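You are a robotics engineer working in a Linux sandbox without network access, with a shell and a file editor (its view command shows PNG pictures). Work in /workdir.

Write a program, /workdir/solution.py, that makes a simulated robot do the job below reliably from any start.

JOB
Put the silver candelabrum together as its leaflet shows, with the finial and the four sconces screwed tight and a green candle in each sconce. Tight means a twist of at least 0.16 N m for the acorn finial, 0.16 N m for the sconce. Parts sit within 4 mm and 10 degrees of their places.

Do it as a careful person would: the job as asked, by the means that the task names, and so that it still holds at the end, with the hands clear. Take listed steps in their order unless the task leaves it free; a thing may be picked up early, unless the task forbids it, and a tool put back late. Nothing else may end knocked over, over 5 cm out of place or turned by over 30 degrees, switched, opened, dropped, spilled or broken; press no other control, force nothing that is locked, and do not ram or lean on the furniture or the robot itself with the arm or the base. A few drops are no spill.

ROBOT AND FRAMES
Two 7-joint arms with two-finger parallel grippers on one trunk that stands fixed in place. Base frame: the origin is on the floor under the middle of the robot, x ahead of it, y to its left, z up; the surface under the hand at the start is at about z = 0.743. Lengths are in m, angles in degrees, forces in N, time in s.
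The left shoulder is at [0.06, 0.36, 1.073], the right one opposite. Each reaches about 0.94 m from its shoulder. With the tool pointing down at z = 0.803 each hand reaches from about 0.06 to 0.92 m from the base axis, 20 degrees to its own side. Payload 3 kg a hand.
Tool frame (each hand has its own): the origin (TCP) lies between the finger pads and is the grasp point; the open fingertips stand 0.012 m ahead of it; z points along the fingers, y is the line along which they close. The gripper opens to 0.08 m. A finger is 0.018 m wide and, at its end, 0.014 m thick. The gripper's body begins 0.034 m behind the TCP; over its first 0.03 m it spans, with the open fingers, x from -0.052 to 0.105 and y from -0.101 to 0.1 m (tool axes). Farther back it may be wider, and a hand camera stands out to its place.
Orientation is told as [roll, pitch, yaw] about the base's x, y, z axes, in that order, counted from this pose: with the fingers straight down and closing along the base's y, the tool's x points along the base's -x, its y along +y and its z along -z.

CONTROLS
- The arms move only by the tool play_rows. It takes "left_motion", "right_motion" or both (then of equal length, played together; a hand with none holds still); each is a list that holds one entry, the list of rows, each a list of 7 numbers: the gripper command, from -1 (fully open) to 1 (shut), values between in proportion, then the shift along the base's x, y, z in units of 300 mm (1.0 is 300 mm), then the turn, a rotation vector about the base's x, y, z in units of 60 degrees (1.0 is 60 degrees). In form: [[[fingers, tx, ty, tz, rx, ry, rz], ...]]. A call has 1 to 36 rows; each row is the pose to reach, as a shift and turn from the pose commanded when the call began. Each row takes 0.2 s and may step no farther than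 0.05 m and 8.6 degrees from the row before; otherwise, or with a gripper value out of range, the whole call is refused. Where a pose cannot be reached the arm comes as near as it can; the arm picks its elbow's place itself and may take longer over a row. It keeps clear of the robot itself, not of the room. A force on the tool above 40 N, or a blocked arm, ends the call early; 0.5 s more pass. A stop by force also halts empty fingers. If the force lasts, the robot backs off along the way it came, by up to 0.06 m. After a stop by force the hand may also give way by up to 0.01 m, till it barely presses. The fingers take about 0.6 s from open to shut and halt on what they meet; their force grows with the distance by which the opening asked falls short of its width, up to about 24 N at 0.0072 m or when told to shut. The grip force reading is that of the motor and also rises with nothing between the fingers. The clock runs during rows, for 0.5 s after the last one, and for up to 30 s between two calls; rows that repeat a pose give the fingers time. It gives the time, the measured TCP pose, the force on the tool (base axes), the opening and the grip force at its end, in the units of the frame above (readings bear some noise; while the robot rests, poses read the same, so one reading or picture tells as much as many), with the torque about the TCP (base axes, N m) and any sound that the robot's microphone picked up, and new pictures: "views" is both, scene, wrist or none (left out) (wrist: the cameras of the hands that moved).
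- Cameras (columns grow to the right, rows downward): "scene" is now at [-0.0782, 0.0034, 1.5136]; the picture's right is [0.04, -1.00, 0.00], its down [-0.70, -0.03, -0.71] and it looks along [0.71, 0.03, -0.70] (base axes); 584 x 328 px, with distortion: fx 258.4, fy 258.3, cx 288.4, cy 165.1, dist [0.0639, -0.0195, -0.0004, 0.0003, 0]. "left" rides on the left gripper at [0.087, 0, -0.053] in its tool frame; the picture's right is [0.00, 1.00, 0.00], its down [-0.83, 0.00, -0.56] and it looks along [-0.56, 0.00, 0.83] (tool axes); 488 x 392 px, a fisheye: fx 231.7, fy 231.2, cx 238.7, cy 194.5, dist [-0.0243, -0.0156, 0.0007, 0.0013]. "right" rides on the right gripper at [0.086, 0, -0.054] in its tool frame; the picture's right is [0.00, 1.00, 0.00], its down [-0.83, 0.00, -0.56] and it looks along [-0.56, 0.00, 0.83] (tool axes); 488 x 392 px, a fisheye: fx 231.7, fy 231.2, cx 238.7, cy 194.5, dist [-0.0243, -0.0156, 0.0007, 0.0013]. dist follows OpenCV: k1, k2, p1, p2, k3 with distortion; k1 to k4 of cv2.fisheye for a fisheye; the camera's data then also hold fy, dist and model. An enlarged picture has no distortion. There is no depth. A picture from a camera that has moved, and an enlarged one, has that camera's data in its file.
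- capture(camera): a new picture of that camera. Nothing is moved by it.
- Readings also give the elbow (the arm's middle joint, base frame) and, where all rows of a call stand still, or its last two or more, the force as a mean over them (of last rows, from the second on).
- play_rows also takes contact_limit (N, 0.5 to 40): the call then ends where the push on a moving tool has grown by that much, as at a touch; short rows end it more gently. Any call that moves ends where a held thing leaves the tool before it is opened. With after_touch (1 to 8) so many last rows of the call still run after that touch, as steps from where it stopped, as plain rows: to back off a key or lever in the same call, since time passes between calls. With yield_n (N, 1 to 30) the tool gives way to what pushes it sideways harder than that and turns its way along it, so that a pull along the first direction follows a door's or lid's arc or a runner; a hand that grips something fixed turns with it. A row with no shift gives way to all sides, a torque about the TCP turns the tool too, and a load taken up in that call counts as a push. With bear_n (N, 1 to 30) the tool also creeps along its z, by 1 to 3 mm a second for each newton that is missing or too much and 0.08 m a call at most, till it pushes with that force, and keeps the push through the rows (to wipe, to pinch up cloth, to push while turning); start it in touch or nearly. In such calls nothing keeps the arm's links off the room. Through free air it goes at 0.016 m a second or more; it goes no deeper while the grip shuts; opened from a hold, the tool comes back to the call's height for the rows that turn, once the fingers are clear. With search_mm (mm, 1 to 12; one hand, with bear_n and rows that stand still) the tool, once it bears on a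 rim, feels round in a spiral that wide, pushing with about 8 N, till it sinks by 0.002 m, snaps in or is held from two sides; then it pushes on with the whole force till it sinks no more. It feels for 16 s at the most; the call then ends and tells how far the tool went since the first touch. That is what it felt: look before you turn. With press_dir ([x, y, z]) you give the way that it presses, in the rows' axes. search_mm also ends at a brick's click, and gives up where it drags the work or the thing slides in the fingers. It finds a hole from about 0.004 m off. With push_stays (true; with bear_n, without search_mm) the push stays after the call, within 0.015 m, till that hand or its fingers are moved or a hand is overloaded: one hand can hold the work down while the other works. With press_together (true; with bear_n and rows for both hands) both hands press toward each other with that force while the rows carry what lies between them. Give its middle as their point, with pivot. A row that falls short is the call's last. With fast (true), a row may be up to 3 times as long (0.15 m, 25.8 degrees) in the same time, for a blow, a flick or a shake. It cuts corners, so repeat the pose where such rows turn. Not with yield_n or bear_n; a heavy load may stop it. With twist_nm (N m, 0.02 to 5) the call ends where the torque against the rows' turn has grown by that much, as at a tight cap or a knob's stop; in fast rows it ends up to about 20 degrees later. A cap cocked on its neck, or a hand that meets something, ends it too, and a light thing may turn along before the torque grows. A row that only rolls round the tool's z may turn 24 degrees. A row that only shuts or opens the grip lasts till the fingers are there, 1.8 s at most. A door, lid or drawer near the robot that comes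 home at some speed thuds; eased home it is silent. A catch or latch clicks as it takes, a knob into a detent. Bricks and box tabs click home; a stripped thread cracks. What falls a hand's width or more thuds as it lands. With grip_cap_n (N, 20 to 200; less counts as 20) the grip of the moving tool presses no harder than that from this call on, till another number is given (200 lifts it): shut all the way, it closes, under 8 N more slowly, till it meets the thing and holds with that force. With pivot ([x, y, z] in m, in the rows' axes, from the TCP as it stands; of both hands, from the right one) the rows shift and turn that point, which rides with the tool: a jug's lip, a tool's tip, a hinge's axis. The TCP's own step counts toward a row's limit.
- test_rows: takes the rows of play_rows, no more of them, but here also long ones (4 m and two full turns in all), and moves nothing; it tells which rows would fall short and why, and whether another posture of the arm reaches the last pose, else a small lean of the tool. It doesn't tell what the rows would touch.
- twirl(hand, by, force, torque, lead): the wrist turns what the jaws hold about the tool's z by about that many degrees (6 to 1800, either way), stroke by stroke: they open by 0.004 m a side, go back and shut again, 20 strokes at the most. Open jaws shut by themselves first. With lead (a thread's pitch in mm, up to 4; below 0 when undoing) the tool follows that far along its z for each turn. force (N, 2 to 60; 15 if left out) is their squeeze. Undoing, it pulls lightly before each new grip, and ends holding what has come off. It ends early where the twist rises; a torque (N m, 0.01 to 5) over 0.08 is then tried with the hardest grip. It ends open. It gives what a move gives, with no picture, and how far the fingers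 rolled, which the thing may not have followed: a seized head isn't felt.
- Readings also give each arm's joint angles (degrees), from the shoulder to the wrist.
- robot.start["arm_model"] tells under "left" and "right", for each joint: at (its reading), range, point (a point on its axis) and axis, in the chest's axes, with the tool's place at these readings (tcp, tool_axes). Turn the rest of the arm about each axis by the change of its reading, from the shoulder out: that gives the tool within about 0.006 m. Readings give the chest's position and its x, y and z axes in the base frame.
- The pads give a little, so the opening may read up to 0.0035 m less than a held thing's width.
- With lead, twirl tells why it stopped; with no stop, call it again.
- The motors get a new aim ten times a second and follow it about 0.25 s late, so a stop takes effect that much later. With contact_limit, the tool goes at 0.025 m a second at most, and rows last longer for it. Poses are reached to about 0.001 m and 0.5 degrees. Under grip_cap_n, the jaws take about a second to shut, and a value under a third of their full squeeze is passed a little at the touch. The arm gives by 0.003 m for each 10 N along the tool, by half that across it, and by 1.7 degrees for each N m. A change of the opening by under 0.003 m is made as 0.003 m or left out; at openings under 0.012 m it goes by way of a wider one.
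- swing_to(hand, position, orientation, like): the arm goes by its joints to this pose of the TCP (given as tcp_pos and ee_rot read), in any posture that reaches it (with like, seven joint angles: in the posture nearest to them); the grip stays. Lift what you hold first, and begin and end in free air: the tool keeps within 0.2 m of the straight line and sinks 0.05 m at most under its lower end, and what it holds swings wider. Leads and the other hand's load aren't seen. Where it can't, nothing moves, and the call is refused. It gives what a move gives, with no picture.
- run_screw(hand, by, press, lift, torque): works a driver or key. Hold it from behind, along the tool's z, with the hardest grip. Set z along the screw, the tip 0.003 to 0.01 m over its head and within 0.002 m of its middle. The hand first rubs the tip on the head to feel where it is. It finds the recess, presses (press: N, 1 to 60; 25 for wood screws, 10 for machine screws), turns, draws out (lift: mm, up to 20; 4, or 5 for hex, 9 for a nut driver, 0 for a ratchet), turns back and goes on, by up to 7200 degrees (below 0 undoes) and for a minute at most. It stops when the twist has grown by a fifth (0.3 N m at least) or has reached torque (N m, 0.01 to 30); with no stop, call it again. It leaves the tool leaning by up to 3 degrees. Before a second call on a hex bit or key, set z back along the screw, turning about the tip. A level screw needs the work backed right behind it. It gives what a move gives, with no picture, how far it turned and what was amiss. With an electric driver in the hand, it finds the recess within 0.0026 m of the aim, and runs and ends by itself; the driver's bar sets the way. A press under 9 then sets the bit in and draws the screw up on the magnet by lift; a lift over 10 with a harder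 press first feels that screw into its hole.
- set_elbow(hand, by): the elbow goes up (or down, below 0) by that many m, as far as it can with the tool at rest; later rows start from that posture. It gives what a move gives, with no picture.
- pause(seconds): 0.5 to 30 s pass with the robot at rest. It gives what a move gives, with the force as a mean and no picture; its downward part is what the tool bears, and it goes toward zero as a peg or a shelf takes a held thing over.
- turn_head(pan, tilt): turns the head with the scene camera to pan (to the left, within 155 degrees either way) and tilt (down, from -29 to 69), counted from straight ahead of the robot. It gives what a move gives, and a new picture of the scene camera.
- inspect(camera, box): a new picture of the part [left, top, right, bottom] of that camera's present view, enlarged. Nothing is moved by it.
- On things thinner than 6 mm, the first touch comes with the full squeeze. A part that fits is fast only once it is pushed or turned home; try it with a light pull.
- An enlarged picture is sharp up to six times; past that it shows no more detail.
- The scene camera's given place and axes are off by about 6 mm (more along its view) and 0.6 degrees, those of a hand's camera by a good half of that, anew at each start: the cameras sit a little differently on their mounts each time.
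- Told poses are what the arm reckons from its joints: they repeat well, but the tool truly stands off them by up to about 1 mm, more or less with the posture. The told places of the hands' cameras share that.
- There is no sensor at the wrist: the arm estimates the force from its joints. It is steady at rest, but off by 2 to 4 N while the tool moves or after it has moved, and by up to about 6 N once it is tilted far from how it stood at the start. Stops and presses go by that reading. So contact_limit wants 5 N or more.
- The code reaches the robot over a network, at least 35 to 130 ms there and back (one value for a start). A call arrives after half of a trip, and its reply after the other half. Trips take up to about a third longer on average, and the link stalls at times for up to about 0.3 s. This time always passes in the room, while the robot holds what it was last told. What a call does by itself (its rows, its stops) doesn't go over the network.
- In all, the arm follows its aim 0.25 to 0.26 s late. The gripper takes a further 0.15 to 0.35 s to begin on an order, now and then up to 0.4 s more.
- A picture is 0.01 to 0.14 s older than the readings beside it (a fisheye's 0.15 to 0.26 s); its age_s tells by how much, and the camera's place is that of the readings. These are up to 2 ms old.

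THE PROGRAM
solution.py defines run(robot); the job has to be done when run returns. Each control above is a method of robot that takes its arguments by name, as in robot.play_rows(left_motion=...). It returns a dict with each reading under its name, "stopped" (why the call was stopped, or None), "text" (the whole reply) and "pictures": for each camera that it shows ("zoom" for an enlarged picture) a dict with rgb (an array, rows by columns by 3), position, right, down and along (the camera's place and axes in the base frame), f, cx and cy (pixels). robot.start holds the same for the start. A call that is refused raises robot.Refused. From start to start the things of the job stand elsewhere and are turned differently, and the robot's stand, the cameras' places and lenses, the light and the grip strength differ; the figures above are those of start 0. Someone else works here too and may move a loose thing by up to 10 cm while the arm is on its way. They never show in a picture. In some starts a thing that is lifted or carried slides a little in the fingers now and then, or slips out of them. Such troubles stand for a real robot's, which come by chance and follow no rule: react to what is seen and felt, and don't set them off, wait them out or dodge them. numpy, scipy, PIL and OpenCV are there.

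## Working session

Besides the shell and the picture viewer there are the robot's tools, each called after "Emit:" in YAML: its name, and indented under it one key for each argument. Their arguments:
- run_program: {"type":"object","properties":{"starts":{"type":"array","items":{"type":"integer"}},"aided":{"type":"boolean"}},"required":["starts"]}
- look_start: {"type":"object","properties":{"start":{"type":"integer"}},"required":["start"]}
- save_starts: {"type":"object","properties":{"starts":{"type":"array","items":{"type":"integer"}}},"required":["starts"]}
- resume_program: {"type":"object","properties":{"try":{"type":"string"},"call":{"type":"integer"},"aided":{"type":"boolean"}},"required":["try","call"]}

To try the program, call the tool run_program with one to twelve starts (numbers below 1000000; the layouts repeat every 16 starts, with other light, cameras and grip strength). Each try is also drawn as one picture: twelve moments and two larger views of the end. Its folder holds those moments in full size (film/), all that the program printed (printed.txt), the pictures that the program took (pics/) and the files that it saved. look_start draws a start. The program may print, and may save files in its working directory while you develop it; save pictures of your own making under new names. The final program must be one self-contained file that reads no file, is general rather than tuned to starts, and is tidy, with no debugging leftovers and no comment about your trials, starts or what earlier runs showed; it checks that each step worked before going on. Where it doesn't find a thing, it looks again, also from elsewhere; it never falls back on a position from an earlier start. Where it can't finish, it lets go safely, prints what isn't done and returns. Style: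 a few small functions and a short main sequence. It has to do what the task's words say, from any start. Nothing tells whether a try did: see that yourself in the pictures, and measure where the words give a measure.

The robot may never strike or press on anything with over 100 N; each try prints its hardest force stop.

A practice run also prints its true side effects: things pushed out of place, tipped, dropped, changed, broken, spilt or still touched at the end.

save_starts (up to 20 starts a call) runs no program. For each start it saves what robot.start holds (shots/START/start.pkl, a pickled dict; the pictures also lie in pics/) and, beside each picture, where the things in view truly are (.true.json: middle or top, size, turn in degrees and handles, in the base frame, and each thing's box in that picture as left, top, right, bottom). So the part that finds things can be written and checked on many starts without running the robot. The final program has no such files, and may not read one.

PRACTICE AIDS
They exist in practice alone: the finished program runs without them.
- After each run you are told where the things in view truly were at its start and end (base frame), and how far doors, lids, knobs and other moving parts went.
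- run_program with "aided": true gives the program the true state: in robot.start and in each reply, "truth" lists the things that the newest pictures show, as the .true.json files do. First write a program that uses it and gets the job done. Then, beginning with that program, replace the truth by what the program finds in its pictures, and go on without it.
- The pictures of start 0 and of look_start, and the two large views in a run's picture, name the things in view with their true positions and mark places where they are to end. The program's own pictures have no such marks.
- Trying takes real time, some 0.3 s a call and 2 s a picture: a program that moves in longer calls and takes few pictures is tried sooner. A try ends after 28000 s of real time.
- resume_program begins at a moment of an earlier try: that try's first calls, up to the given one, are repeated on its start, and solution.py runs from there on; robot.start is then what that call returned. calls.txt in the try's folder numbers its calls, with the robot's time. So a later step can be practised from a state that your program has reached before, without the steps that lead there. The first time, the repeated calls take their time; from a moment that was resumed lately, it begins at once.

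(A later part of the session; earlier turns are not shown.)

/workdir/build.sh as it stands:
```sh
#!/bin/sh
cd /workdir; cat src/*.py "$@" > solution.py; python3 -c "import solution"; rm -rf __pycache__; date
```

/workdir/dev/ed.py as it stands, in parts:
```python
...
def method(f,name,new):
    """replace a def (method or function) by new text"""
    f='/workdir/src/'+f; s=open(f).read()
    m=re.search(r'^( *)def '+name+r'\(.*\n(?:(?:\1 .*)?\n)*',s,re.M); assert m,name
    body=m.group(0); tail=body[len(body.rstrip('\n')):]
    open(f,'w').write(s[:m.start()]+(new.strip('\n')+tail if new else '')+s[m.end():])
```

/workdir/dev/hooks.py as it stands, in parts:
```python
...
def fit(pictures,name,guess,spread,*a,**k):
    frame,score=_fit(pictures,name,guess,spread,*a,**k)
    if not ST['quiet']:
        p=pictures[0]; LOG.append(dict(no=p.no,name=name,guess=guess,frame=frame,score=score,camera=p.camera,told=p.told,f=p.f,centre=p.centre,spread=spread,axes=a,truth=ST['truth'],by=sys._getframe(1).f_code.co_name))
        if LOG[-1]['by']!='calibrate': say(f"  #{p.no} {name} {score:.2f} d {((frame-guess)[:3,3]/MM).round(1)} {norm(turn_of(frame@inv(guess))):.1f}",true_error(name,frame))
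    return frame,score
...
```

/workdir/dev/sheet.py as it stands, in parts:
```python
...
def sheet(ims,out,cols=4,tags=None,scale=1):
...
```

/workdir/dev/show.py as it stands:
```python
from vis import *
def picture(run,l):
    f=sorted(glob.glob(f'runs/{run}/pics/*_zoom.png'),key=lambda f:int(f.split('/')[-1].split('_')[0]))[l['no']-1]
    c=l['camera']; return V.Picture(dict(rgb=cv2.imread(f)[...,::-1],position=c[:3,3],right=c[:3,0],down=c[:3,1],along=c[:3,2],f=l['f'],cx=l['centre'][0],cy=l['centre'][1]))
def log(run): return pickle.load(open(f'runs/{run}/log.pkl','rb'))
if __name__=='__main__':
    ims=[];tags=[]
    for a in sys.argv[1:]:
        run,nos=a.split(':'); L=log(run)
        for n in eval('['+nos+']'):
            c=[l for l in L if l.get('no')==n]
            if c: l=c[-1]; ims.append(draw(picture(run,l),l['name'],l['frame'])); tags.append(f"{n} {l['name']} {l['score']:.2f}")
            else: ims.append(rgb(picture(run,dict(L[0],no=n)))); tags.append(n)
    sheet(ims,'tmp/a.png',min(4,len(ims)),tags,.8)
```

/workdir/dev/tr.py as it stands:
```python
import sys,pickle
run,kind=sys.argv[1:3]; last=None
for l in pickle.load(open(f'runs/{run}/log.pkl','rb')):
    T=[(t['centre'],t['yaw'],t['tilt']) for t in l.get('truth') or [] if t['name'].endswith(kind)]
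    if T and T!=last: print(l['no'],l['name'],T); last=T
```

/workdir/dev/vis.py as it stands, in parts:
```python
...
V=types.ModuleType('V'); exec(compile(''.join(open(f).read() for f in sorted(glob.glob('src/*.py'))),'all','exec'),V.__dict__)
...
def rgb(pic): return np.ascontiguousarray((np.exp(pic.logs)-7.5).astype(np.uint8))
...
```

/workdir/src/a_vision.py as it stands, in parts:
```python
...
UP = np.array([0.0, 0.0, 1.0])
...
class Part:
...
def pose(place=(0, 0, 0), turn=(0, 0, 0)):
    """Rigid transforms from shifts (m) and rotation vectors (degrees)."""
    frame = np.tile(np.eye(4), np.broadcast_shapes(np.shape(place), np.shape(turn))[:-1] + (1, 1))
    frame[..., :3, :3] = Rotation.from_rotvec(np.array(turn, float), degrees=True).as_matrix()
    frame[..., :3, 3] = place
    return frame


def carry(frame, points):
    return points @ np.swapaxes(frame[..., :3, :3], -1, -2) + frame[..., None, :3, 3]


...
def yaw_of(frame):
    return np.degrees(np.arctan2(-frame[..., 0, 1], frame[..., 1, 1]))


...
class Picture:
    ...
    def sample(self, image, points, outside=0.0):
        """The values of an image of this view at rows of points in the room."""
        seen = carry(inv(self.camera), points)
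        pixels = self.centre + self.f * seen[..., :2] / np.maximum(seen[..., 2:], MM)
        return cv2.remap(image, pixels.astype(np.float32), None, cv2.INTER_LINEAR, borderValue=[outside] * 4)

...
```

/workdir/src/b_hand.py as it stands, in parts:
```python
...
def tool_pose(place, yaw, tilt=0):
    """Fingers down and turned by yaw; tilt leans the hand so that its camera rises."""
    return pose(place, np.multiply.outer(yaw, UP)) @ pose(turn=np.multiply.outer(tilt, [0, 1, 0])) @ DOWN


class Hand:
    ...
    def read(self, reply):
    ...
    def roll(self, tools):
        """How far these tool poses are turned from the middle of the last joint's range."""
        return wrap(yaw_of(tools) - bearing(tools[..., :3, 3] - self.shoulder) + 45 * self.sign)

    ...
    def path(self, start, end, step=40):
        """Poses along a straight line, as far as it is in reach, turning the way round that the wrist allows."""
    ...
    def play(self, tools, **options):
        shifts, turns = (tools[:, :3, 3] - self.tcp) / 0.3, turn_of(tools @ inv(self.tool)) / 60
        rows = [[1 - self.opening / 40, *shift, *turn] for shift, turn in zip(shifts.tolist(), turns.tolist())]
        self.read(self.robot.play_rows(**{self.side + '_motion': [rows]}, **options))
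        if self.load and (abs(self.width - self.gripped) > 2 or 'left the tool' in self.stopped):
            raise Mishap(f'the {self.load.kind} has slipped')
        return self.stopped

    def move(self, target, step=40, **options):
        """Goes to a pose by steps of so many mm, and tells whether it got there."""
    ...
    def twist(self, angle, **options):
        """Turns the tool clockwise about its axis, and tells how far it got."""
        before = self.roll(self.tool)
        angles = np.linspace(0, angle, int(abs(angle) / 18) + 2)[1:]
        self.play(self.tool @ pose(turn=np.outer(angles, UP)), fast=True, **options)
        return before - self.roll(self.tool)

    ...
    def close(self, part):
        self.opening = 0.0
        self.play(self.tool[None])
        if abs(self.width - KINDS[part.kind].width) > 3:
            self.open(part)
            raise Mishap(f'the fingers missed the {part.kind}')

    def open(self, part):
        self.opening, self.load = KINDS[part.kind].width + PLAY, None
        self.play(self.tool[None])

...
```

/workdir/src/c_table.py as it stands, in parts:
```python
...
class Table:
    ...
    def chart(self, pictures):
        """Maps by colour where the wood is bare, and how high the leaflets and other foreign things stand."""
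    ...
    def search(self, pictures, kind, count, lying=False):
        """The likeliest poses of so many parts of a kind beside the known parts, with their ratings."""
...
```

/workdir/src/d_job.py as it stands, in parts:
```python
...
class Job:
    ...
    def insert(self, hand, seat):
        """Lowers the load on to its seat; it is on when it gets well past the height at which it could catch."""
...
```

View /workdir/tmp/a.png

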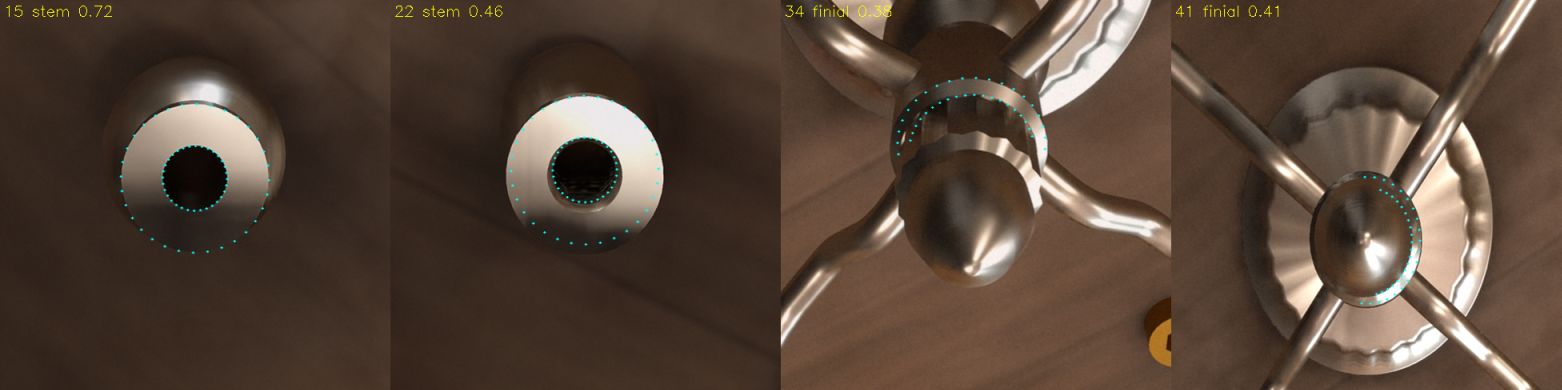

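```bash
cd /workdir && grep -E '^(34[2-6]|35[6-9]|36[0-9]|370) ' runs/021_start1/joints.txt; python3 dev/tr.py 021_start1 foot | cut -c1-100; python3 dev/tr.py 021_start3 foot | cut -c1-100;  grep -E '^(3[4-9]|4[0-5]|6[2-9]|7[0-4]) ' runs/021_start3/joints.txt
```

```text
342 play_ r [ 0.738 -0.44   0.91 ] [ 0  0 -5] [  4  34 -13  95   8  52  -7] [1.4, 0.3, 0.4] 0.0289
343 play_ r [ 0.738 -0.44   0.91 ] [  0   0 -97] [ 17  37 -28  94  20  54  78] [2.1, 0.0, 0.0] 0.0289
344 play_ r [ 0.737 -0.44   0.91 ] [  0  -1 -97] [ 17  37 -28  95  20  53  78] [-0.1, 0.8, 0.5] 0.0458
345 play_ r [ 0.737 -0.44   0.911] [  1   0 174] [ -23   35   19   95  -15   52 -172] [-0.6, 0.6, -0.6] 0.0458
346 play_ r [ 0.737 -0.441  0.911] [  1   0 173] [ -23   35   19   95  -15   52 -171] [0.2, -1.9, -0.3] 0.0304
356 play_ r [ 0.739 -0.441  0.909] [  0   0 -97] [ 16  37 -27  94  20  54  79] [-0.1, 2.2, 0.7] 0.0463
357 play_ r [ 0.737 -0.44   0.911] [  0   0 174] [ -24   35   20   95  -14   53 -173] [-0.1, 1.5, 0.7] 0.0463
358 play_ r [ 0.737 -0.44   0.91 ] [  0   0 174] [ -24   35   20   95  -14   53 -173] [0.2, 2.6, 0.5] 0.029
359 play_ r [ 0.739 -0.44   0.911] [ 0 -1 27] [ -3  33  -5  96   4  51 -36] [4.0, 3.4, 0.6] 0.029
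360 play_ r [ 0.739 -0.44   0.911] [ 0  0 22] [ -2  33  -6  95   4  51 -31] [4.7, 2.1, 0.6] 0.029
361 play_ r [ 0.739 -0.44   0.911] [ 0  0 17] [ -1  33  -6  96   4  51 -27] [3.3, 1.8, 0.6] 0.029
362 play_ r [ 0.739 -0.44   0.911] [ 0  0 12] [ -1  33  -7  96   5  51 -22] [4.5, 1.8, 0.4] 0.029
363 play_ r [ 0.739 -0.44   0.911] [0 0 7] [  0  33  -8  95   6  51 -17] [4.4, 0.8, 1.0] 0.029
364 play_ r [ 0.739 -0.44   0.911] [0 0 2] [  1  34  -9  95   6  51 -13] [5.5, 1.7, 1.3] 0.029
365 play_ r [ 0.739 -0.44   0.911] [ 0  0 -3] [  2  34 -10  95   7  51  -8] [6.2, 1.0, 0.3] 0.029
366 play_ r [ 0.738 -0.441  0.911] [ 0  0 -8] [  2  34 -10  95   8  51  -4] [5.5, 0.1, 0.3] 0.0289
367 play_ r [ 0.738 -0.442  0.911] [  0   0 -12] [  3  34 -11  95   8  51   0] [5.1, -1.2, -1.0] 0.0289
368 play_ r [ 0.738 -0.443  0.911] [  0   0 -17] [  3  34 -12  95   9  52   5] [2.5, -2.3, -0.6] 0.0289
369 play_ r [ 0.739 -0.444  0.91 ] [  0   0 -18] [  3  34 -12  95   9  52   5] [-1.2, 2.5, -0.2] 0.0458
370 play_ r [ 0.736 -0.44   0.996] [  1   0 -18] [  4  28 -12  92   8  61   6] [-0.6, 1.3, 0.8] 0.0458
5 pan [([0.702, 0.118, 0.811], -90.0, 0)]
7 pan [([0.646, 0.113, 0.811], -89.0, 0)]
20 foot [([0.652, -0.441, 0.811], -133.0, 0)]
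31 pan [([0.653, -0.44, 0.811], -134.0, 0)]
46 sconce [([0.653, -0.443, 0.811], -136.0, 0)]
48 sconce [([0.652, -0.444, 0.811], -137.0, 0)]
50 candle [([0.65, -0.444, 0.811], -137.0, 0)]
61 candle [([0.651, -0.443, 0.811], -137.0, 0)]
5 pan [([0.764, 0.022, 0.815], -86.0, 0)]
18 foot [([0.763, 0.022, 0.815], -68.0, 0)]
19 foot [([0.605, -0.527, 0.815], -119.0, 0)]
34 finial [([0.606, -0.528, 0.815], -119.0, 0)]
46 finial [([0.619, -0.53, 0.815], -148.0, 0)]
51 finial [([0.642, -0.541, 0.815], -163.0, 0)]
34 play_ r [0.765 0.022 0.864] [   0   10 -158] [  14   59   24   64  -26   52 -162] [2.2, 0.9, -0.8] 0.0253
35 play_ r [0.764 0.023 0.858] [   0   10 -158] [  14   59   24   65  -26   50 -162] [2.0, 0.7, -1.1] 0.0253
36 play_ r [0.764 0.022 0.858] [   0   10 -158] [  14   59   24   65  -27   51 -162] [1.8, -0.3, -1.0] 0.0101
37 play_ r [0.764 0.022 0.883] [   0   10 -158] [  13   57   24   65  -26   52 -162] [1.5, 1.4, -11.3] 0.008
38 pause r [0.764 0.022 0.883] [   0   10 -158] [  13   57   24   65  -26   52 -162] [1.4, 1.3, -11.2] 0.008
39 play_ r [0.764 0.023 0.882] [   0   10 -158] [  13   57   24   65  -26   52 -162] [1.6, 1.4, -11.2] 0.008
40 play_ r [0.765 0.023 0.882] [   0   10 -158] [  14   57   24   64  -26   53 -162] [1.6, 1.8, -11.3] 0.008
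41 play_ r [0.765 0.023 0.882] [   0   10 -158] [  14   57   24   65  -26   53 -162] [1.3, 1.6, -11.5] 0.008
42 play_ r [0.764 0.022 0.862] [   0   11 -158] [  14   58   24   66  -27   50 -162] [1.7, -0.1, -8.0] 0.008
43 play_ r [0.763 0.022 0.862] [   0   11 -158] [  14   58   24   66  -27   50 -162] [3.5, 1.1, -8.0] 0.008
44 play_ r [0.763 0.023 0.862] [   0   11 -158] [  14   58   24   66  -27   50 -162] [1.9, 1.0, -0.3] 0.026
45 play_ r [0.763 0.023 0.946] [   0   11 -158] [  13   52   26   65  -25   57 -163] [1.1, 0.4, -1.6] 0.026
62 play_ r [0.763 0.024 0.864] [   0   10 -150] [  13   58   24   65  -26   50 -170] [1.0, 0.7, 0.9] 0.0255
63 play_ r [0.763 0.023 0.858] [   0   10 -150] [  13   59   24   65  -26   51 -170] [1.9, 0.4, 0.8] 0.0255
64 play_ r [0.763 0.022 0.858] [   0   10 -150] [  13   59   24   65  -26   51 -170] [1.3, -1.5, 0.6] 0.0088
65 play_ r [0.762 0.022 0.883] [   0   10 -150] [  13   57   25   65  -25   53 -171] [0.9, 0.9, -10.0] 0.008
66 play_ r [0.762 0.023 1.005] [   0   10 -150] [  13   50   28   60  -23   65 -172] [2.3, 1.1, -13.1] 0.008
67 play_ r [ 0.626 -0.455  1.005] [  0  10 160] [ -25    5   16  126   -5   40 -165] [1.7, 2.0, -10.7] 0.008
68 play_ r [ 0.605 -0.528  1.005] [  0  10 151] [ -28    4   12  127   -5   39 -165] [2.3, -0.3, -11.1] 0.008
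69 play_ r [ 0.605 -0.528  1.005] [  0  10 152] [ -28    4   12  127   -5   40 -165] [1.7, -0.1, -11.7] 0.008
70 play_ r [ 0.605 -0.528  0.882] [  0  10 151] [ -27   18    9  130  -11   23 -160] [1.8, 0.5, -10.4] 0.008
71 play_ r [ 0.605 -0.528  0.882] [  0  10 151] [ -27   18    9  130  -11   23 -160] [1.8, 0.3, -10.5] 0.008
72 play_ r [ 0.605 -0.527  0.859] [  0  10 151] [ -26   20    8  130  -13   21 -158] [3.2, 0.1, -6.7] 0.008
73 play_ r [ 0.605 -0.527  0.859] [  0  10 152] [ -26   20    8  130  -14   20 -158] [2.2, -0.2, 0.0] 0.026
74 play_ r [ 0.605 -0.527  0.944] [  0  10 152] [ -28   10   11  130   -8   31 -162] [2.2, 1.0, -0.5] 0.026
```

```bash
cd /workdir && cat dev/ed.py && python3 - <<'E'
import sys; sys.path.insert(0,'dev')
from ed import *
method('b_hand','twist','''    def twist(self, angle, **options):
        """Turns the tool clockwise about the vertical, and tells how far it got."""
        before = self.roll(self.tool)
        angles = np.linspace(0, angle, int(abs(angle) / 18) + 2)[1:]
        self.play(pose(self.tcp, -np.outer(angles, UP)) @ pose(-self.tcp) @ self.tool, fast=True, **options)
        return before - self.roll(self.tool)
''')
E
cat > dev/e8.py <<'E'
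def _run(robot):
    robot.start.setdefault('pictures',{})
    for s in ('left','right'):
        if s not in robot.start['pictures']: robot.start['pictures'][s]=robot.capture(camera=s)['pictures'][s]
    h=Hand(robot,'right'); part=Part('finial' if h.width<27 else 'sconce',None); h.opening=0.
    for i in range(16):
        h.twist(8); a=h.torque; w=h.width; m=ST['last']['right_moment']; f=ST['last']['right_ft_force']
        h.open(part); b=h.torque
        h.close(part); c=h.torque
        print(8*(i+1),a,b,c,'rel',round(a-b,2),'w',round(w,1),round(h.width,1),h.tcp,f,ST['t'])
E
./build.sh dev/hooks.py dev/e8.py
```

```text
import re
def sub(f,a,b):
    f='/workdir/src/'+f; s=open(f).read(); assert s.count(a)==1,(s.count(a),a); open(f,'w').write(s.replace(a,b))
def method(f,name,new):
    """replace a def (method or function) by new text"""
    f='/workdir/src/'+f; s=open(f).read()
    m=re.search(r'^( *)def '+name+r'\(.*\n(?:(?:\1 .*)?\n)*',s,re.M); assert m,name
    body=m.group(0); tail=body[len(body.rstrip('\n')):]
    open(f,'w').write(s[:m.start()]+(new.strip('\n')+tail if new else '')+s[m.end():])
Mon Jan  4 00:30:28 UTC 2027Traceback (most recent call last):
  File "<stdin>", line 3, in <module>
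  File "/workdir/dev/ed.py", line 6, in method
    f='/workdir/src/'+f; s=open(f).read()
                           ~~~~^^^
FileNotFoundError: [Errno 2] No such file or directory: '/workdir/src/b_hand'
```

```bash
cd /workdir && python3 - <<'E'
import sys; sys.path.insert(0,'dev')
from ed import *
method('b_hand.py','twist','''    def twist(self, angle, **options):
        """Turns the tool clockwise about the vertical, and tells how far it got."""
        before = self.roll(self.tool)
        angles = np.linspace(0, angle, int(abs(angle) / 18) + 2)[1:]
        self.play(pose(self.tcp, -np.outer(angles, UP)) @ pose(-self.tcp) @ self.tool, fast=True, **options)
        return before - self.roll(self.tool)
''')
E
./build.sh dev/hooks.py dev/e8.py
```

```text
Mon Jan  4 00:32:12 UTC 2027
```

Emit:
resume_program:
  try: "021_start3"
  call: 224
  aided: true

```text
start 3: the program ran to its end; ended at 531 s after 50 calls; force stops 0; side effects: cdl finial is still touched; picture: runs/022_start3/film.png
truly, at the start (base frame, m): candelabrum foot middle [0.764, 0.022, 0.815], turned -86.0 degrees; baluster stem middle [0.661, 0.17, 0.779], turned -93.0 degrees; four-armed branch middle [0.846, 0.205, 0.766], turned -85.0 degrees; drip pan middle [0.633, -0.084, 0.749], turned -96.0 degrees; green candle middle [0.638, -0.239, 0.799], turned -97.0 degrees; drip pan middle [0.705, -0.1, 0.749], turned -94.0 degrees; green candle middle [0.698, -0.247, 0.799], turned -97.0 degrees; drip pan middle [0.784, -0.097, 0.749], turned -122.0 degrees; green candle middle [0.757, -0.255, 0.799], turned -97.0 degrees; drip pan middle [0.877, -0.082, 0.749], turned -106.0 degrees; green candle middle [0.817, -0.263, 0.799], turned -97.0 degrees; acorn finial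 middle [0.678, 0.274, 0.763], turned -108.0 degrees; sconce middle [0.558, -0.115, 0.763], turned -73.0 degrees; sconce middle [0.66, -0.158, 0.763], turned -68.0 degrees; sconce middle [0.772, -0.178, 0.763], turned -89.0 degrees; sconce middle [0.875, -0.182, 0.763], turned -94.0 degrees
truly, at the end (base frame, m): candelabrum foot middle [0.605, -0.528, 0.815], turned -119.0 degrees; baluster stem middle [0.606, -0.528, 0.809], turned 29.0 degrees; four-armed branch middle [0.606, -0.528, 0.866], turned 151.0 degrees; drip pan middle [0.633, -0.084, 0.749], turned -96.0 degrees; green candle middle [0.638, -0.239, 0.799], turned -97.0 degrees; drip pan middle [0.705, -0.1, 0.749], turned -94.0 degrees; green candle middle [0.698, -0.247, 0.799], turned -97.0 degrees; drip pan middle [0.784, -0.097, 0.749], turned -122.0 degrees; green candle middle [0.757, -0.255, 0.799], turned -97.0 degrees; drip pan middle [0.877, -0.082, 0.749], turned -106.0 degrees; green candle middle [0.817, -0.263, 0.799], turned -97.0 degrees; acorn finial middle [0.605, -0.528, 0.893], turned 171.0 degrees; sconce middle [0.558, -0.115, 0.763], turned -73.0 degrees; sconce middle [0.66, -0.158, 0.763], turned -68.0 degrees; sconce middle [0.772, -0.178, 0.763], turned -89.0 degrees; sconce middle [0.875, -0.182, 0.763], turned -94.0 degrees
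8 -0.4 -0.23 -0.2 rel -0.17 w 25.5 25.5 [ 0.606  -0.5275  0.8944] [-1.6, 0.8, 0.6] 483.0
16 -0.32 -0.28 -0.28 rel -0.04 w 25.5 25.5 [ 0.606  -0.5276  0.8944] [1.1, 0.2, -1.0] 486.1
24 -0.2 -0.17 -0.17 rel -0.03 w 25.5 25.5 [ 0.6061 -0.5276  0.8944] [0.9, 0.2, -0.7] 489.4
32 -0.07 -0.11 -0.21 rel 0.04 w 25.5 25.5 [ 0.606  -0.5277  0.8945] [0.7, 0.6, -1.4] 492.4
40 0.16 0.1 0.11 rel 0.06 w 25.3 25.3 [ 0.6059 -0.5277  0.8945] [2.8, 0.5, -0.4] 495.5
48 -0.28 -0.27 -0.27 rel -0.01 w 24.8 24.6 [ 0.6059 -0.5277  0.8945] [1.0, 0.3, -0.7] 498.7
56 -0.17 -0.27 -0.25 rel 0.1 w 24.5 24.4 [ 0.6057 -0.5276  0.8945] [0.2, 0.7, -1.2] 501.9
64 -0.07 -0.26 -0.26 rel 0.19 w 24.5 24.5 [ 0.6057 -0.5275  0.8945] [0.3, 0.5, -0.6] 505.0
72 0.0 -0.22 -0.21 rel 0.22 w 25.1 25.1 [ 0.6057 -0.5275  0.8945] [0.9, 0.4, 0.3] 508.1
80 -0.09 -0.23 -0.2 rel 0.14 w 25.5 25.3 [ 0.6057 -0.5276  0.8945] [0.5, 0.6, 0.1] 511.3
88 -0.15 -0.22 -0.23 rel 0.07 w 25.5 25.3 [ 0.6058 -0.5277  0.8946] [0.6, 0.1, -1.0] 514.6
96 -0.29 -0.23 -0.24 rel -0.06 w 24.9 24.8 [ 0.6059 -0.5278  0.8946] [1.1, 0.4, -0.9] 517.7
104 0.08 -0.16 -0.15 rel 0.24 w 24.6 24.6 [ 0.6058 -0.5282  0.8946] [-0.3, 0.9, -0.8] 520.9
112 0.12 -0.01 -0.02 rel 0.13 w 25.3 25.3 [ 0.6058 -0.5283  0.8946] [-0.1, 0.6, -0.6] 524.1
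120 -0.14 -0.26 -0.25 rel 0.12 w 25.5 25.5 [ 0.6058 -0.5278  0.8947] [0.9, 2.8, -1.5] 527.4
128 -0.08 -0.11 -0.13 rel 0.03 w 25.2 25.2 [ 0.6057 -0.528   0.8948] [0.2, 0.1, -0.9] 530.6
```

Emit:
resume_program:
  try: "021_start1"
  call: 359
  aided: true

```text
start 1: the program ran to its end; ended at 807 s after 50 calls; force stops 0; side effects: cdl sconce0 is still touched; picture: runs/023_start1/film.png
truly, at the start (base frame, m): candelabrum foot middle [0.702, 0.118, 0.811], turned -90.0 degrees; baluster stem middle [0.602, 0.221, 0.776], turned -75.0 degrees; four-armed branch middle [0.775, 0.286, 0.763], turned -91.0 degrees; drip pan middle [0.564, 0.035, 0.746], turned -100.0 degrees; green candle middle [0.655, -0.178, 0.796], turned -84.0 degrees; drip pan middle [0.68, -0.009, 0.746], turned -95.0 degrees; green candle middle [0.715, -0.172, 0.796], turned -84.0 degrees; drip pan middle [0.765, -0.005, 0.746], turned -76.0 degrees; green candle middle [0.775, -0.166, 0.796], turned -84.0 degrees; drip pan middle [0.849, 0.082, 0.746], turned -122.0 degrees; green candle middle [0.834, -0.16, 0.796], turned -84.0 degrees; acorn finial middle [0.572, 0.322, 0.76], turned -93.0 degrees; sconce middle [0.6, -0.106, 0.76], turned -77.0 degrees; sconce middle [0.697, -0.086, 0.76], turned -96.0 degrees; sconce middle [0.752, -0.081, 0.76], turned -48.0 degrees; sconce middle [0.867, -0.085, 0.76], turned -76.0 degrees
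truly, at the end (base frame, m): candelabrum foot middle [0.651, -0.419, 0.812], turned -157.0 degrees; baluster stem middle [0.652, -0.42, 0.807], turned 30.0 degrees; four-armed branch middle [0.652, -0.42, 0.864], turned 113.0 degrees; drip pan middle [0.731, -0.452, 0.881], turned -166.0 degrees; green candle middle [0.655, -0.178, 0.796], turned -84.0 degrees; drip pan middle [0.622, -0.499, 0.883], turned 140.0 degrees; green candle middle [0.715, -0.172, 0.796], turned -84.0 degrees; drip pan middle [0.575, -0.389, 0.884], turned 167.0 degrees; green candle middle [0.775, -0.166, 0.796], turned -84.0 degrees; drip pan middle [0.686, -0.341, 0.883], turned 151.0 degrees; green candle middle [0.834, -0.16, 0.796], turned -84.0 degrees; acorn finial middle [0.653, -0.42, 0.891], turned 172.0 degrees; sconce middle [0.732, -0.452, 0.897], turned -123.0 degrees; sconce middle [0.697, -0.086, 0.76], turned -96.0 degrees; sconce middle [0.752, -0.081, 0.76], turned -48.0 degrees; sconce middle [0.867, -0.085, 0.76], turned -76.0 degrees
8 0.12 0.04 0.02 rel 0.08 w 29.0 29.0 [ 0.74   -0.4396  0.91  ] [4.5, 2.8, 0.4] 746.0
16 0.07 0.05 0.02 rel 0.02 w 29.0 29.0 [ 0.7397 -0.4397  0.9101] [6.7, 1.9, 0.2] 750.4
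24 0.2 0.18 0.19 rel 0.02 w 29.0 29.0 [ 0.74   -0.4397  0.9101] [5.1, 1.6, 1.0] 754.2
32 0.4 0.08 0.08 rel 0.32 w 28.9 28.9 [ 0.74   -0.4398  0.9101] [4.0, 0.6, 0.5] 758.6
40 0.4 0.06 0.03 rel 0.34 w 28.9 28.9 [ 0.739  -0.4413  0.9106] [5.3, -2.9, 0.8] 763.1
48 0.68 0.08 0.08 rel 0.6 w 28.9 28.9 [ 0.7384 -0.4434  0.9107] [2.0, -5.8, 1.2] 767.5
56 0.66 0.16 0.07 rel 0.5 w 28.9 28.3 [ 0.7362 -0.4461  0.9117] [-3.1, -6.7, 1.7] 771.3
64 0.73 0.11 0.06 rel 0.62 w 28.8 28.8 [ 0.7355 -0.4467  0.9115] [-2.4, -6.8, 4.6] 775.4
72 0.27 0.0 -0.01 rel 0.27 w 29.8 29.5 [ 0.7377 -0.4417  0.9116] [2.2, -2.9, 0.0] 779.4
80 0.29 0.19 0.27 rel 0.1 w 29.3 30.0 [ 0.7369 -0.4402  0.9104] [1.3, -0.2, 1.5] 783.1
88 0.17 0.16 0.16 rel 0.01 w 29.2 29.2 [ 0.7369 -0.4399  0.9106] [-3.4, 3.1, 1.2] 786.7
96 0.43 0.09 0.1 rel 0.34 w 28.9 28.9 [ 0.7348 -0.4428  0.9105] [-4.9, -2.6, 0.5] 790.5
104 0.69 0.02 0.18 rel 0.67 w 28.9 29.0 [ 0.7326 -0.4443  0.9104] [-7.2, -2.9, 2.5] 794.9
112 0.53 0.1 0.22 rel 0.43 w 29.2 28.6 [ 0.7323 -0.4442  0.91  ] [-8.5, -2.4, 1.6] 798.7
120 0.51 0.1 0.14 rel 0.41 w 28.8 28.6 [ 0.7314 -0.4438  0.9096] [-8.3, -1.3, 2.3] 803.2
128 0.37 0.13 0.15 rel 0.24 w 29.0 27.5 [ 0.7335 -0.4407  0.9093] [-7.0, -1.0, 2.2] 807.3
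```

```bash
cd /workdir && grep -E '^(20[0-9]|21[0-3]) ' runs/021_start1/joints.txt | cut -c1-200; cat > dev/e8.py <<'E'
def _run(robot):
    robot.start.setdefault('pictures',{})
    for s in ('left','right'):
        if s not in robot.start['pictures']: robot.start['pictures'][s]=robot.capture(camera=s)['pictures'][s]
    h=Hand(robot,'right'); part=Part('finial' if h.width<27 else 'sconce',None); h.opening=0.
    def yaw():
        T=robot.capture(camera='right')['truth']; return [(t['yaw'],t['tilt']) for t in T if t['name'].split()[-1] in ('finial','foot')]
    def p(tag): print(tag,h.torque,'w',round(h.width,1),ST['last']['right_grip_force'],round(yaw_of(h.tool),1),yaw())
    h.open(part); h.move(tool_pose(h.tcp,yaw_of(h.tool))); h.close(part)
    p('0'); h.twist(20); p(20)
    for i in range(8): h.twist(5); p(25+5*i)
    h.twist(40); p('fast40')
    r=h.read(robot.twirl(hand='right',by=60,force=60,torque=0.3,lead=1)); p('twirl'); print([l for l in r['text'].split('\n') if not l.startswith(('left','right','chest','head','time'))])
    r=h.read(robot.twirl(hand='right',by=60,force=60,torque=0.5,lead=1)); p('twirl'); print([l for l in r['text'].split('\n') if not l.startswith(('left','right','chest','head','time'))])
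E
./build.sh dev/hooks.py dev/e8.py
```

```text
200 play_ r [ 0.653 -0.441  0.89 ] [  0  -1 172] [   1   23   -9  116    6   42 -184] [-0.5, 1.0, 0.3] 0.0242
201 play_ r [ 0.652 -0.441  0.89 ] [ 0  0 28] [ 23  26 -32 116  20  43 -49] [-4.8, 1.6, 0.3] 0.0242
202 play_ r [ 0.652 -0.441  0.89 ] [ 0  1 23] [ 25  27 -34 116  21  44 -45] [-5.4, 1.3, 1.3] 0.0242
203 play_ r [ 0.652 -0.441  0.89 ] [ 0  1 18] [ 26  27 -35 116  22  44 -40] [-5.1, 0.5, 1.7] 0.0242
204 play_ r [ 0.652 -0.441  0.89 ] [ 0  1 13] [ 26  28 -35 116  22  44 -36] [-3.7, 1.4, 1.1] 0.0242
205 play_ r [ 0.652 -0.441  0.89 ] [0 1 8] [ 27  28 -36 116  23  45 -31] [-5.0, 0.6, 1.4] 0.0242
206 play_ r [ 0.652 -0.441  0.89 ] [0 1 3] [ 28  28 -37 115  24  45 -26] [-4.6, 1.0, 0.5] 0.0242
207 play_ r [ 0.652 -0.441  0.89 ] [ 0  1 -2] [ 28  28 -38 115  24  45 -22] [-5.3, 0.9, 1.1] 0.0242
208 play_ r [ 0.652 -0.441  0.89 ] [ 0  1 -7] [ 29  28 -38 115  25  45 -18] [-5.1, -0.4, 1.0] 0.0242
209 play_ r [ 0.652 -0.441  0.89 ] [  0   1 -12] [ 30  29 -39 115  25  45 -13] [-5.9, 0.8, 1.0] 0.0242
210 play_ r [ 0.652 -0.441  0.89 ] [  0   1 -17] [ 30  29 -40 115  26  46  -8] [-5.5, 0.9, 1.1] 0.0242
211 play_ r [ 0.652 -0.441  0.89 ] [  0   1 -21] [ 32  30 -42 115  28  46  -5] [-1.5, -0.7, 1.9] 0.0242
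212 play_ r [ 0.652 -0.441  0.89 ] [  0   1 -22] [ 32  30 -42 115  28  46  -4] [-0.9, 0.1, 2.0] 0.0413
213 play_ r [ 0.653 -0.442  0.975] [  0   1 -22] [ 36  21 -47 113  19  54   2] [-0.5, 1.4, 0.0] 0.0413
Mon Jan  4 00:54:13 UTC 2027
```

Emit:
resume_program:
  try: "021_start3"
  call: 224
  aided: true

```text
start 3: the program ran to its end; ended at 525 s after 30 calls; force stops 0; side effects: none; picture: runs/024_start3/film.png
truly, at the start (base frame, m): candelabrum foot middle [0.764, 0.022, 0.815], turned -86.0 degrees; baluster stem middle [0.661, 0.17, 0.779], turned -93.0 degrees; four-armed branch middle [0.846, 0.205, 0.766], turned -85.0 degrees; drip pan middle [0.633, -0.084, 0.749], turned -96.0 degrees; green candle middle [0.638, -0.239, 0.799], turned -97.0 degrees; drip pan middle [0.705, -0.1, 0.749], turned -94.0 degrees; green candle middle [0.698, -0.247, 0.799], turned -97.0 degrees; drip pan middle [0.784, -0.097, 0.749], turned -122.0 degrees; green candle middle [0.757, -0.255, 0.799], turned -97.0 degrees; drip pan middle [0.877, -0.082, 0.749], turned -106.0 degrees; green candle middle [0.817, -0.263, 0.799], turned -97.0 degrees; acorn finial middle [0.678, 0.274, 0.763], turned -108.0 degrees; sconce middle [0.558, -0.115, 0.763], turned -73.0 degrees; sconce middle [0.66, -0.158, 0.763], turned -68.0 degrees; sconce middle [0.772, -0.178, 0.763], turned -89.0 degrees; sconce middle [0.875, -0.182, 0.763], turned -94.0 degrees
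truly, at the end (base frame, m): candelabrum foot middle [0.605, -0.528, 0.815], turned -119.0 degrees; baluster stem middle [0.606, -0.528, 0.809], turned 29.0 degrees; four-armed branch middle [0.606, -0.528, 0.866], turned 151.0 degrees; drip pan middle [0.633, -0.084, 0.749], turned -96.0 degrees; green candle middle [0.638, -0.239, 0.799], turned -97.0 degrees; drip pan middle [0.705, -0.1, 0.749], turned -94.0 degrees; green candle middle [0.698, -0.247, 0.799], turned -97.0 degrees; drip pan middle [0.784, -0.097, 0.749], turned -122.0 degrees; green candle middle [0.757, -0.255, 0.799], turned -97.0 degrees; drip pan middle [0.877, -0.082, 0.749], turned -106.0 degrees; green candle middle [0.817, -0.263, 0.799], turned -97.0 degrees; acorn finial middle [0.605, -0.528, 0.893], turned 169.0 degrees; sconce middle [0.558, -0.115, 0.763], turned -73.0 degrees; sconce middle [0.66, -0.158, 0.763], turned -68.0 degrees; sconce middle [0.772, -0.178, 0.763], turned -89.0 degrees; sconce middle [0.875, -0.182, 0.763], turned -94.0 degrees
0 -0.21 w 25.3 21.0 20.0 [(-119.0, 0), (-143.0, 0)]
20 -0.22 w 25.3 21.0 -0.1 [(-119.0, 0), (-163.0, 0)]
25 -0.18 w 25.3 21.4 -5.2 [(-119.0, 0), (-168.0, 0)]
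30 0.08 w 25.3 21.2 -10.0 [(-119.0, 0), (-172.0, 0)]
35 0.07 w 25.3 21.2 -14.9 [(-119.0, 0), (-176.0, 0)]
40 0.08 w 25.3 20.6 -20.2 [(-119.0, 0), (-176.0, 0)]
45 -0.04 w 25.1 21.2 -25.1 [(-119.0, 0), (-176.0, 0)]
50 -0.05 w 24.5 20.9 -30.1 [(-119.0, 0), (-176.0, 0)]
55 0.13 w 24.5 20.7 -34.7 [(-119.0, 0), (-179.0, 0)]
60 0.12 w 24.5 21.3 -39.6 [(-119.0, 0), (177.0, 0)]
fast40 -0.2 w 24.6 20.8 -80.3 [(-119.0, 0), (170.0, 0)]
twirl -0.19 w 38.4 0.0 -141.6 [(-119.0, 0), (169.0, 0)]
['fingers rolled: 60.0', 'strokes: 3']
twirl -0.14 w 40.0 0.0 -146.8 [(-119.0, 0), (169.0, 0)]
['fingers rolled: 60.0', 'strokes: 1']
```

```bash
cd /workdir && cat > tmp/q.py <<'E'
import sys; sys.path[:0]=['dev']
from show import *
ims=[]
for a in ['016_start0:1','016_start2:1','016_start5:2']:
    run,i=a.split(':'); L=log(run); c=[l for l in L if l['name']=='chart'][int(i)]
    P=[picture(run,p) for p in c['pics']]; T=V.Table(V.yaw_of(c['axes'])); T.level=c['level']; T.chart(P)
    f,s=T.search(P,'stem',1,True)[0]
    z,y=np.mgrid[80:-10:-.2,-30:30:.2]*1e-3
    for p in P[2:]:
        im=p.sample(rgb(p),V.carry(f,np.dstack([0*z,y,z]))); im=np.clip(im*1.6,0,255).astype(np.uint8)
        for k in range(0,80,10): cv2.line(im,(0,(80-k)*5),(15,(80-k)*5),(0,255,255))
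        for k in range(-20,21,10): cv2.line(im,(150+5*k,0),(150+5*k,15),(0,255,255))
        ims.append(im)
sheet(ims,'tmp/a.png',6,range(6),.85)
for run,nos in [('021_start1',[30]),('021_start3',[29,34,35,40,41,46,51])]:
    L=log(run)
    for n in nos:
        l=[l for l in L if l.get('no')==n][-1]; t=[t for t in l['truth'] if 'foot' in t['name']][0]
        g=pose([*t['centre'][:2],t['foot_top_z'][0]+.130]); f,s=V.fit([picture(run,l)],'finial',g,4,2); print(run,n,l['name'],round(s,2),((f-g)[:3,3]*1e3).round(1))
E
python3 tmp/q.py
```

```text
021_start1 30 hub 0.26 [-0.3  0.7 -2. ]
021_start3 29 hub 0.3 [ 1.4  0.5 -0.3]
021_start3 34 finial 0.44 [-0.9  0.3  2. ]
021_start3 35 finial 0.36 [0.2 1.  2. ]
021_start3 40 finial 0.45 [-0.5  0.7  2. ]
021_start3 41 finial 0.42 [0.4 1.  2. ]
021_start3 46 finial 0.47 [ 0.3  0.3 -0.2]
021_start3 51 finial 0.55 [ 0.8 -0.4 -0.2]
```

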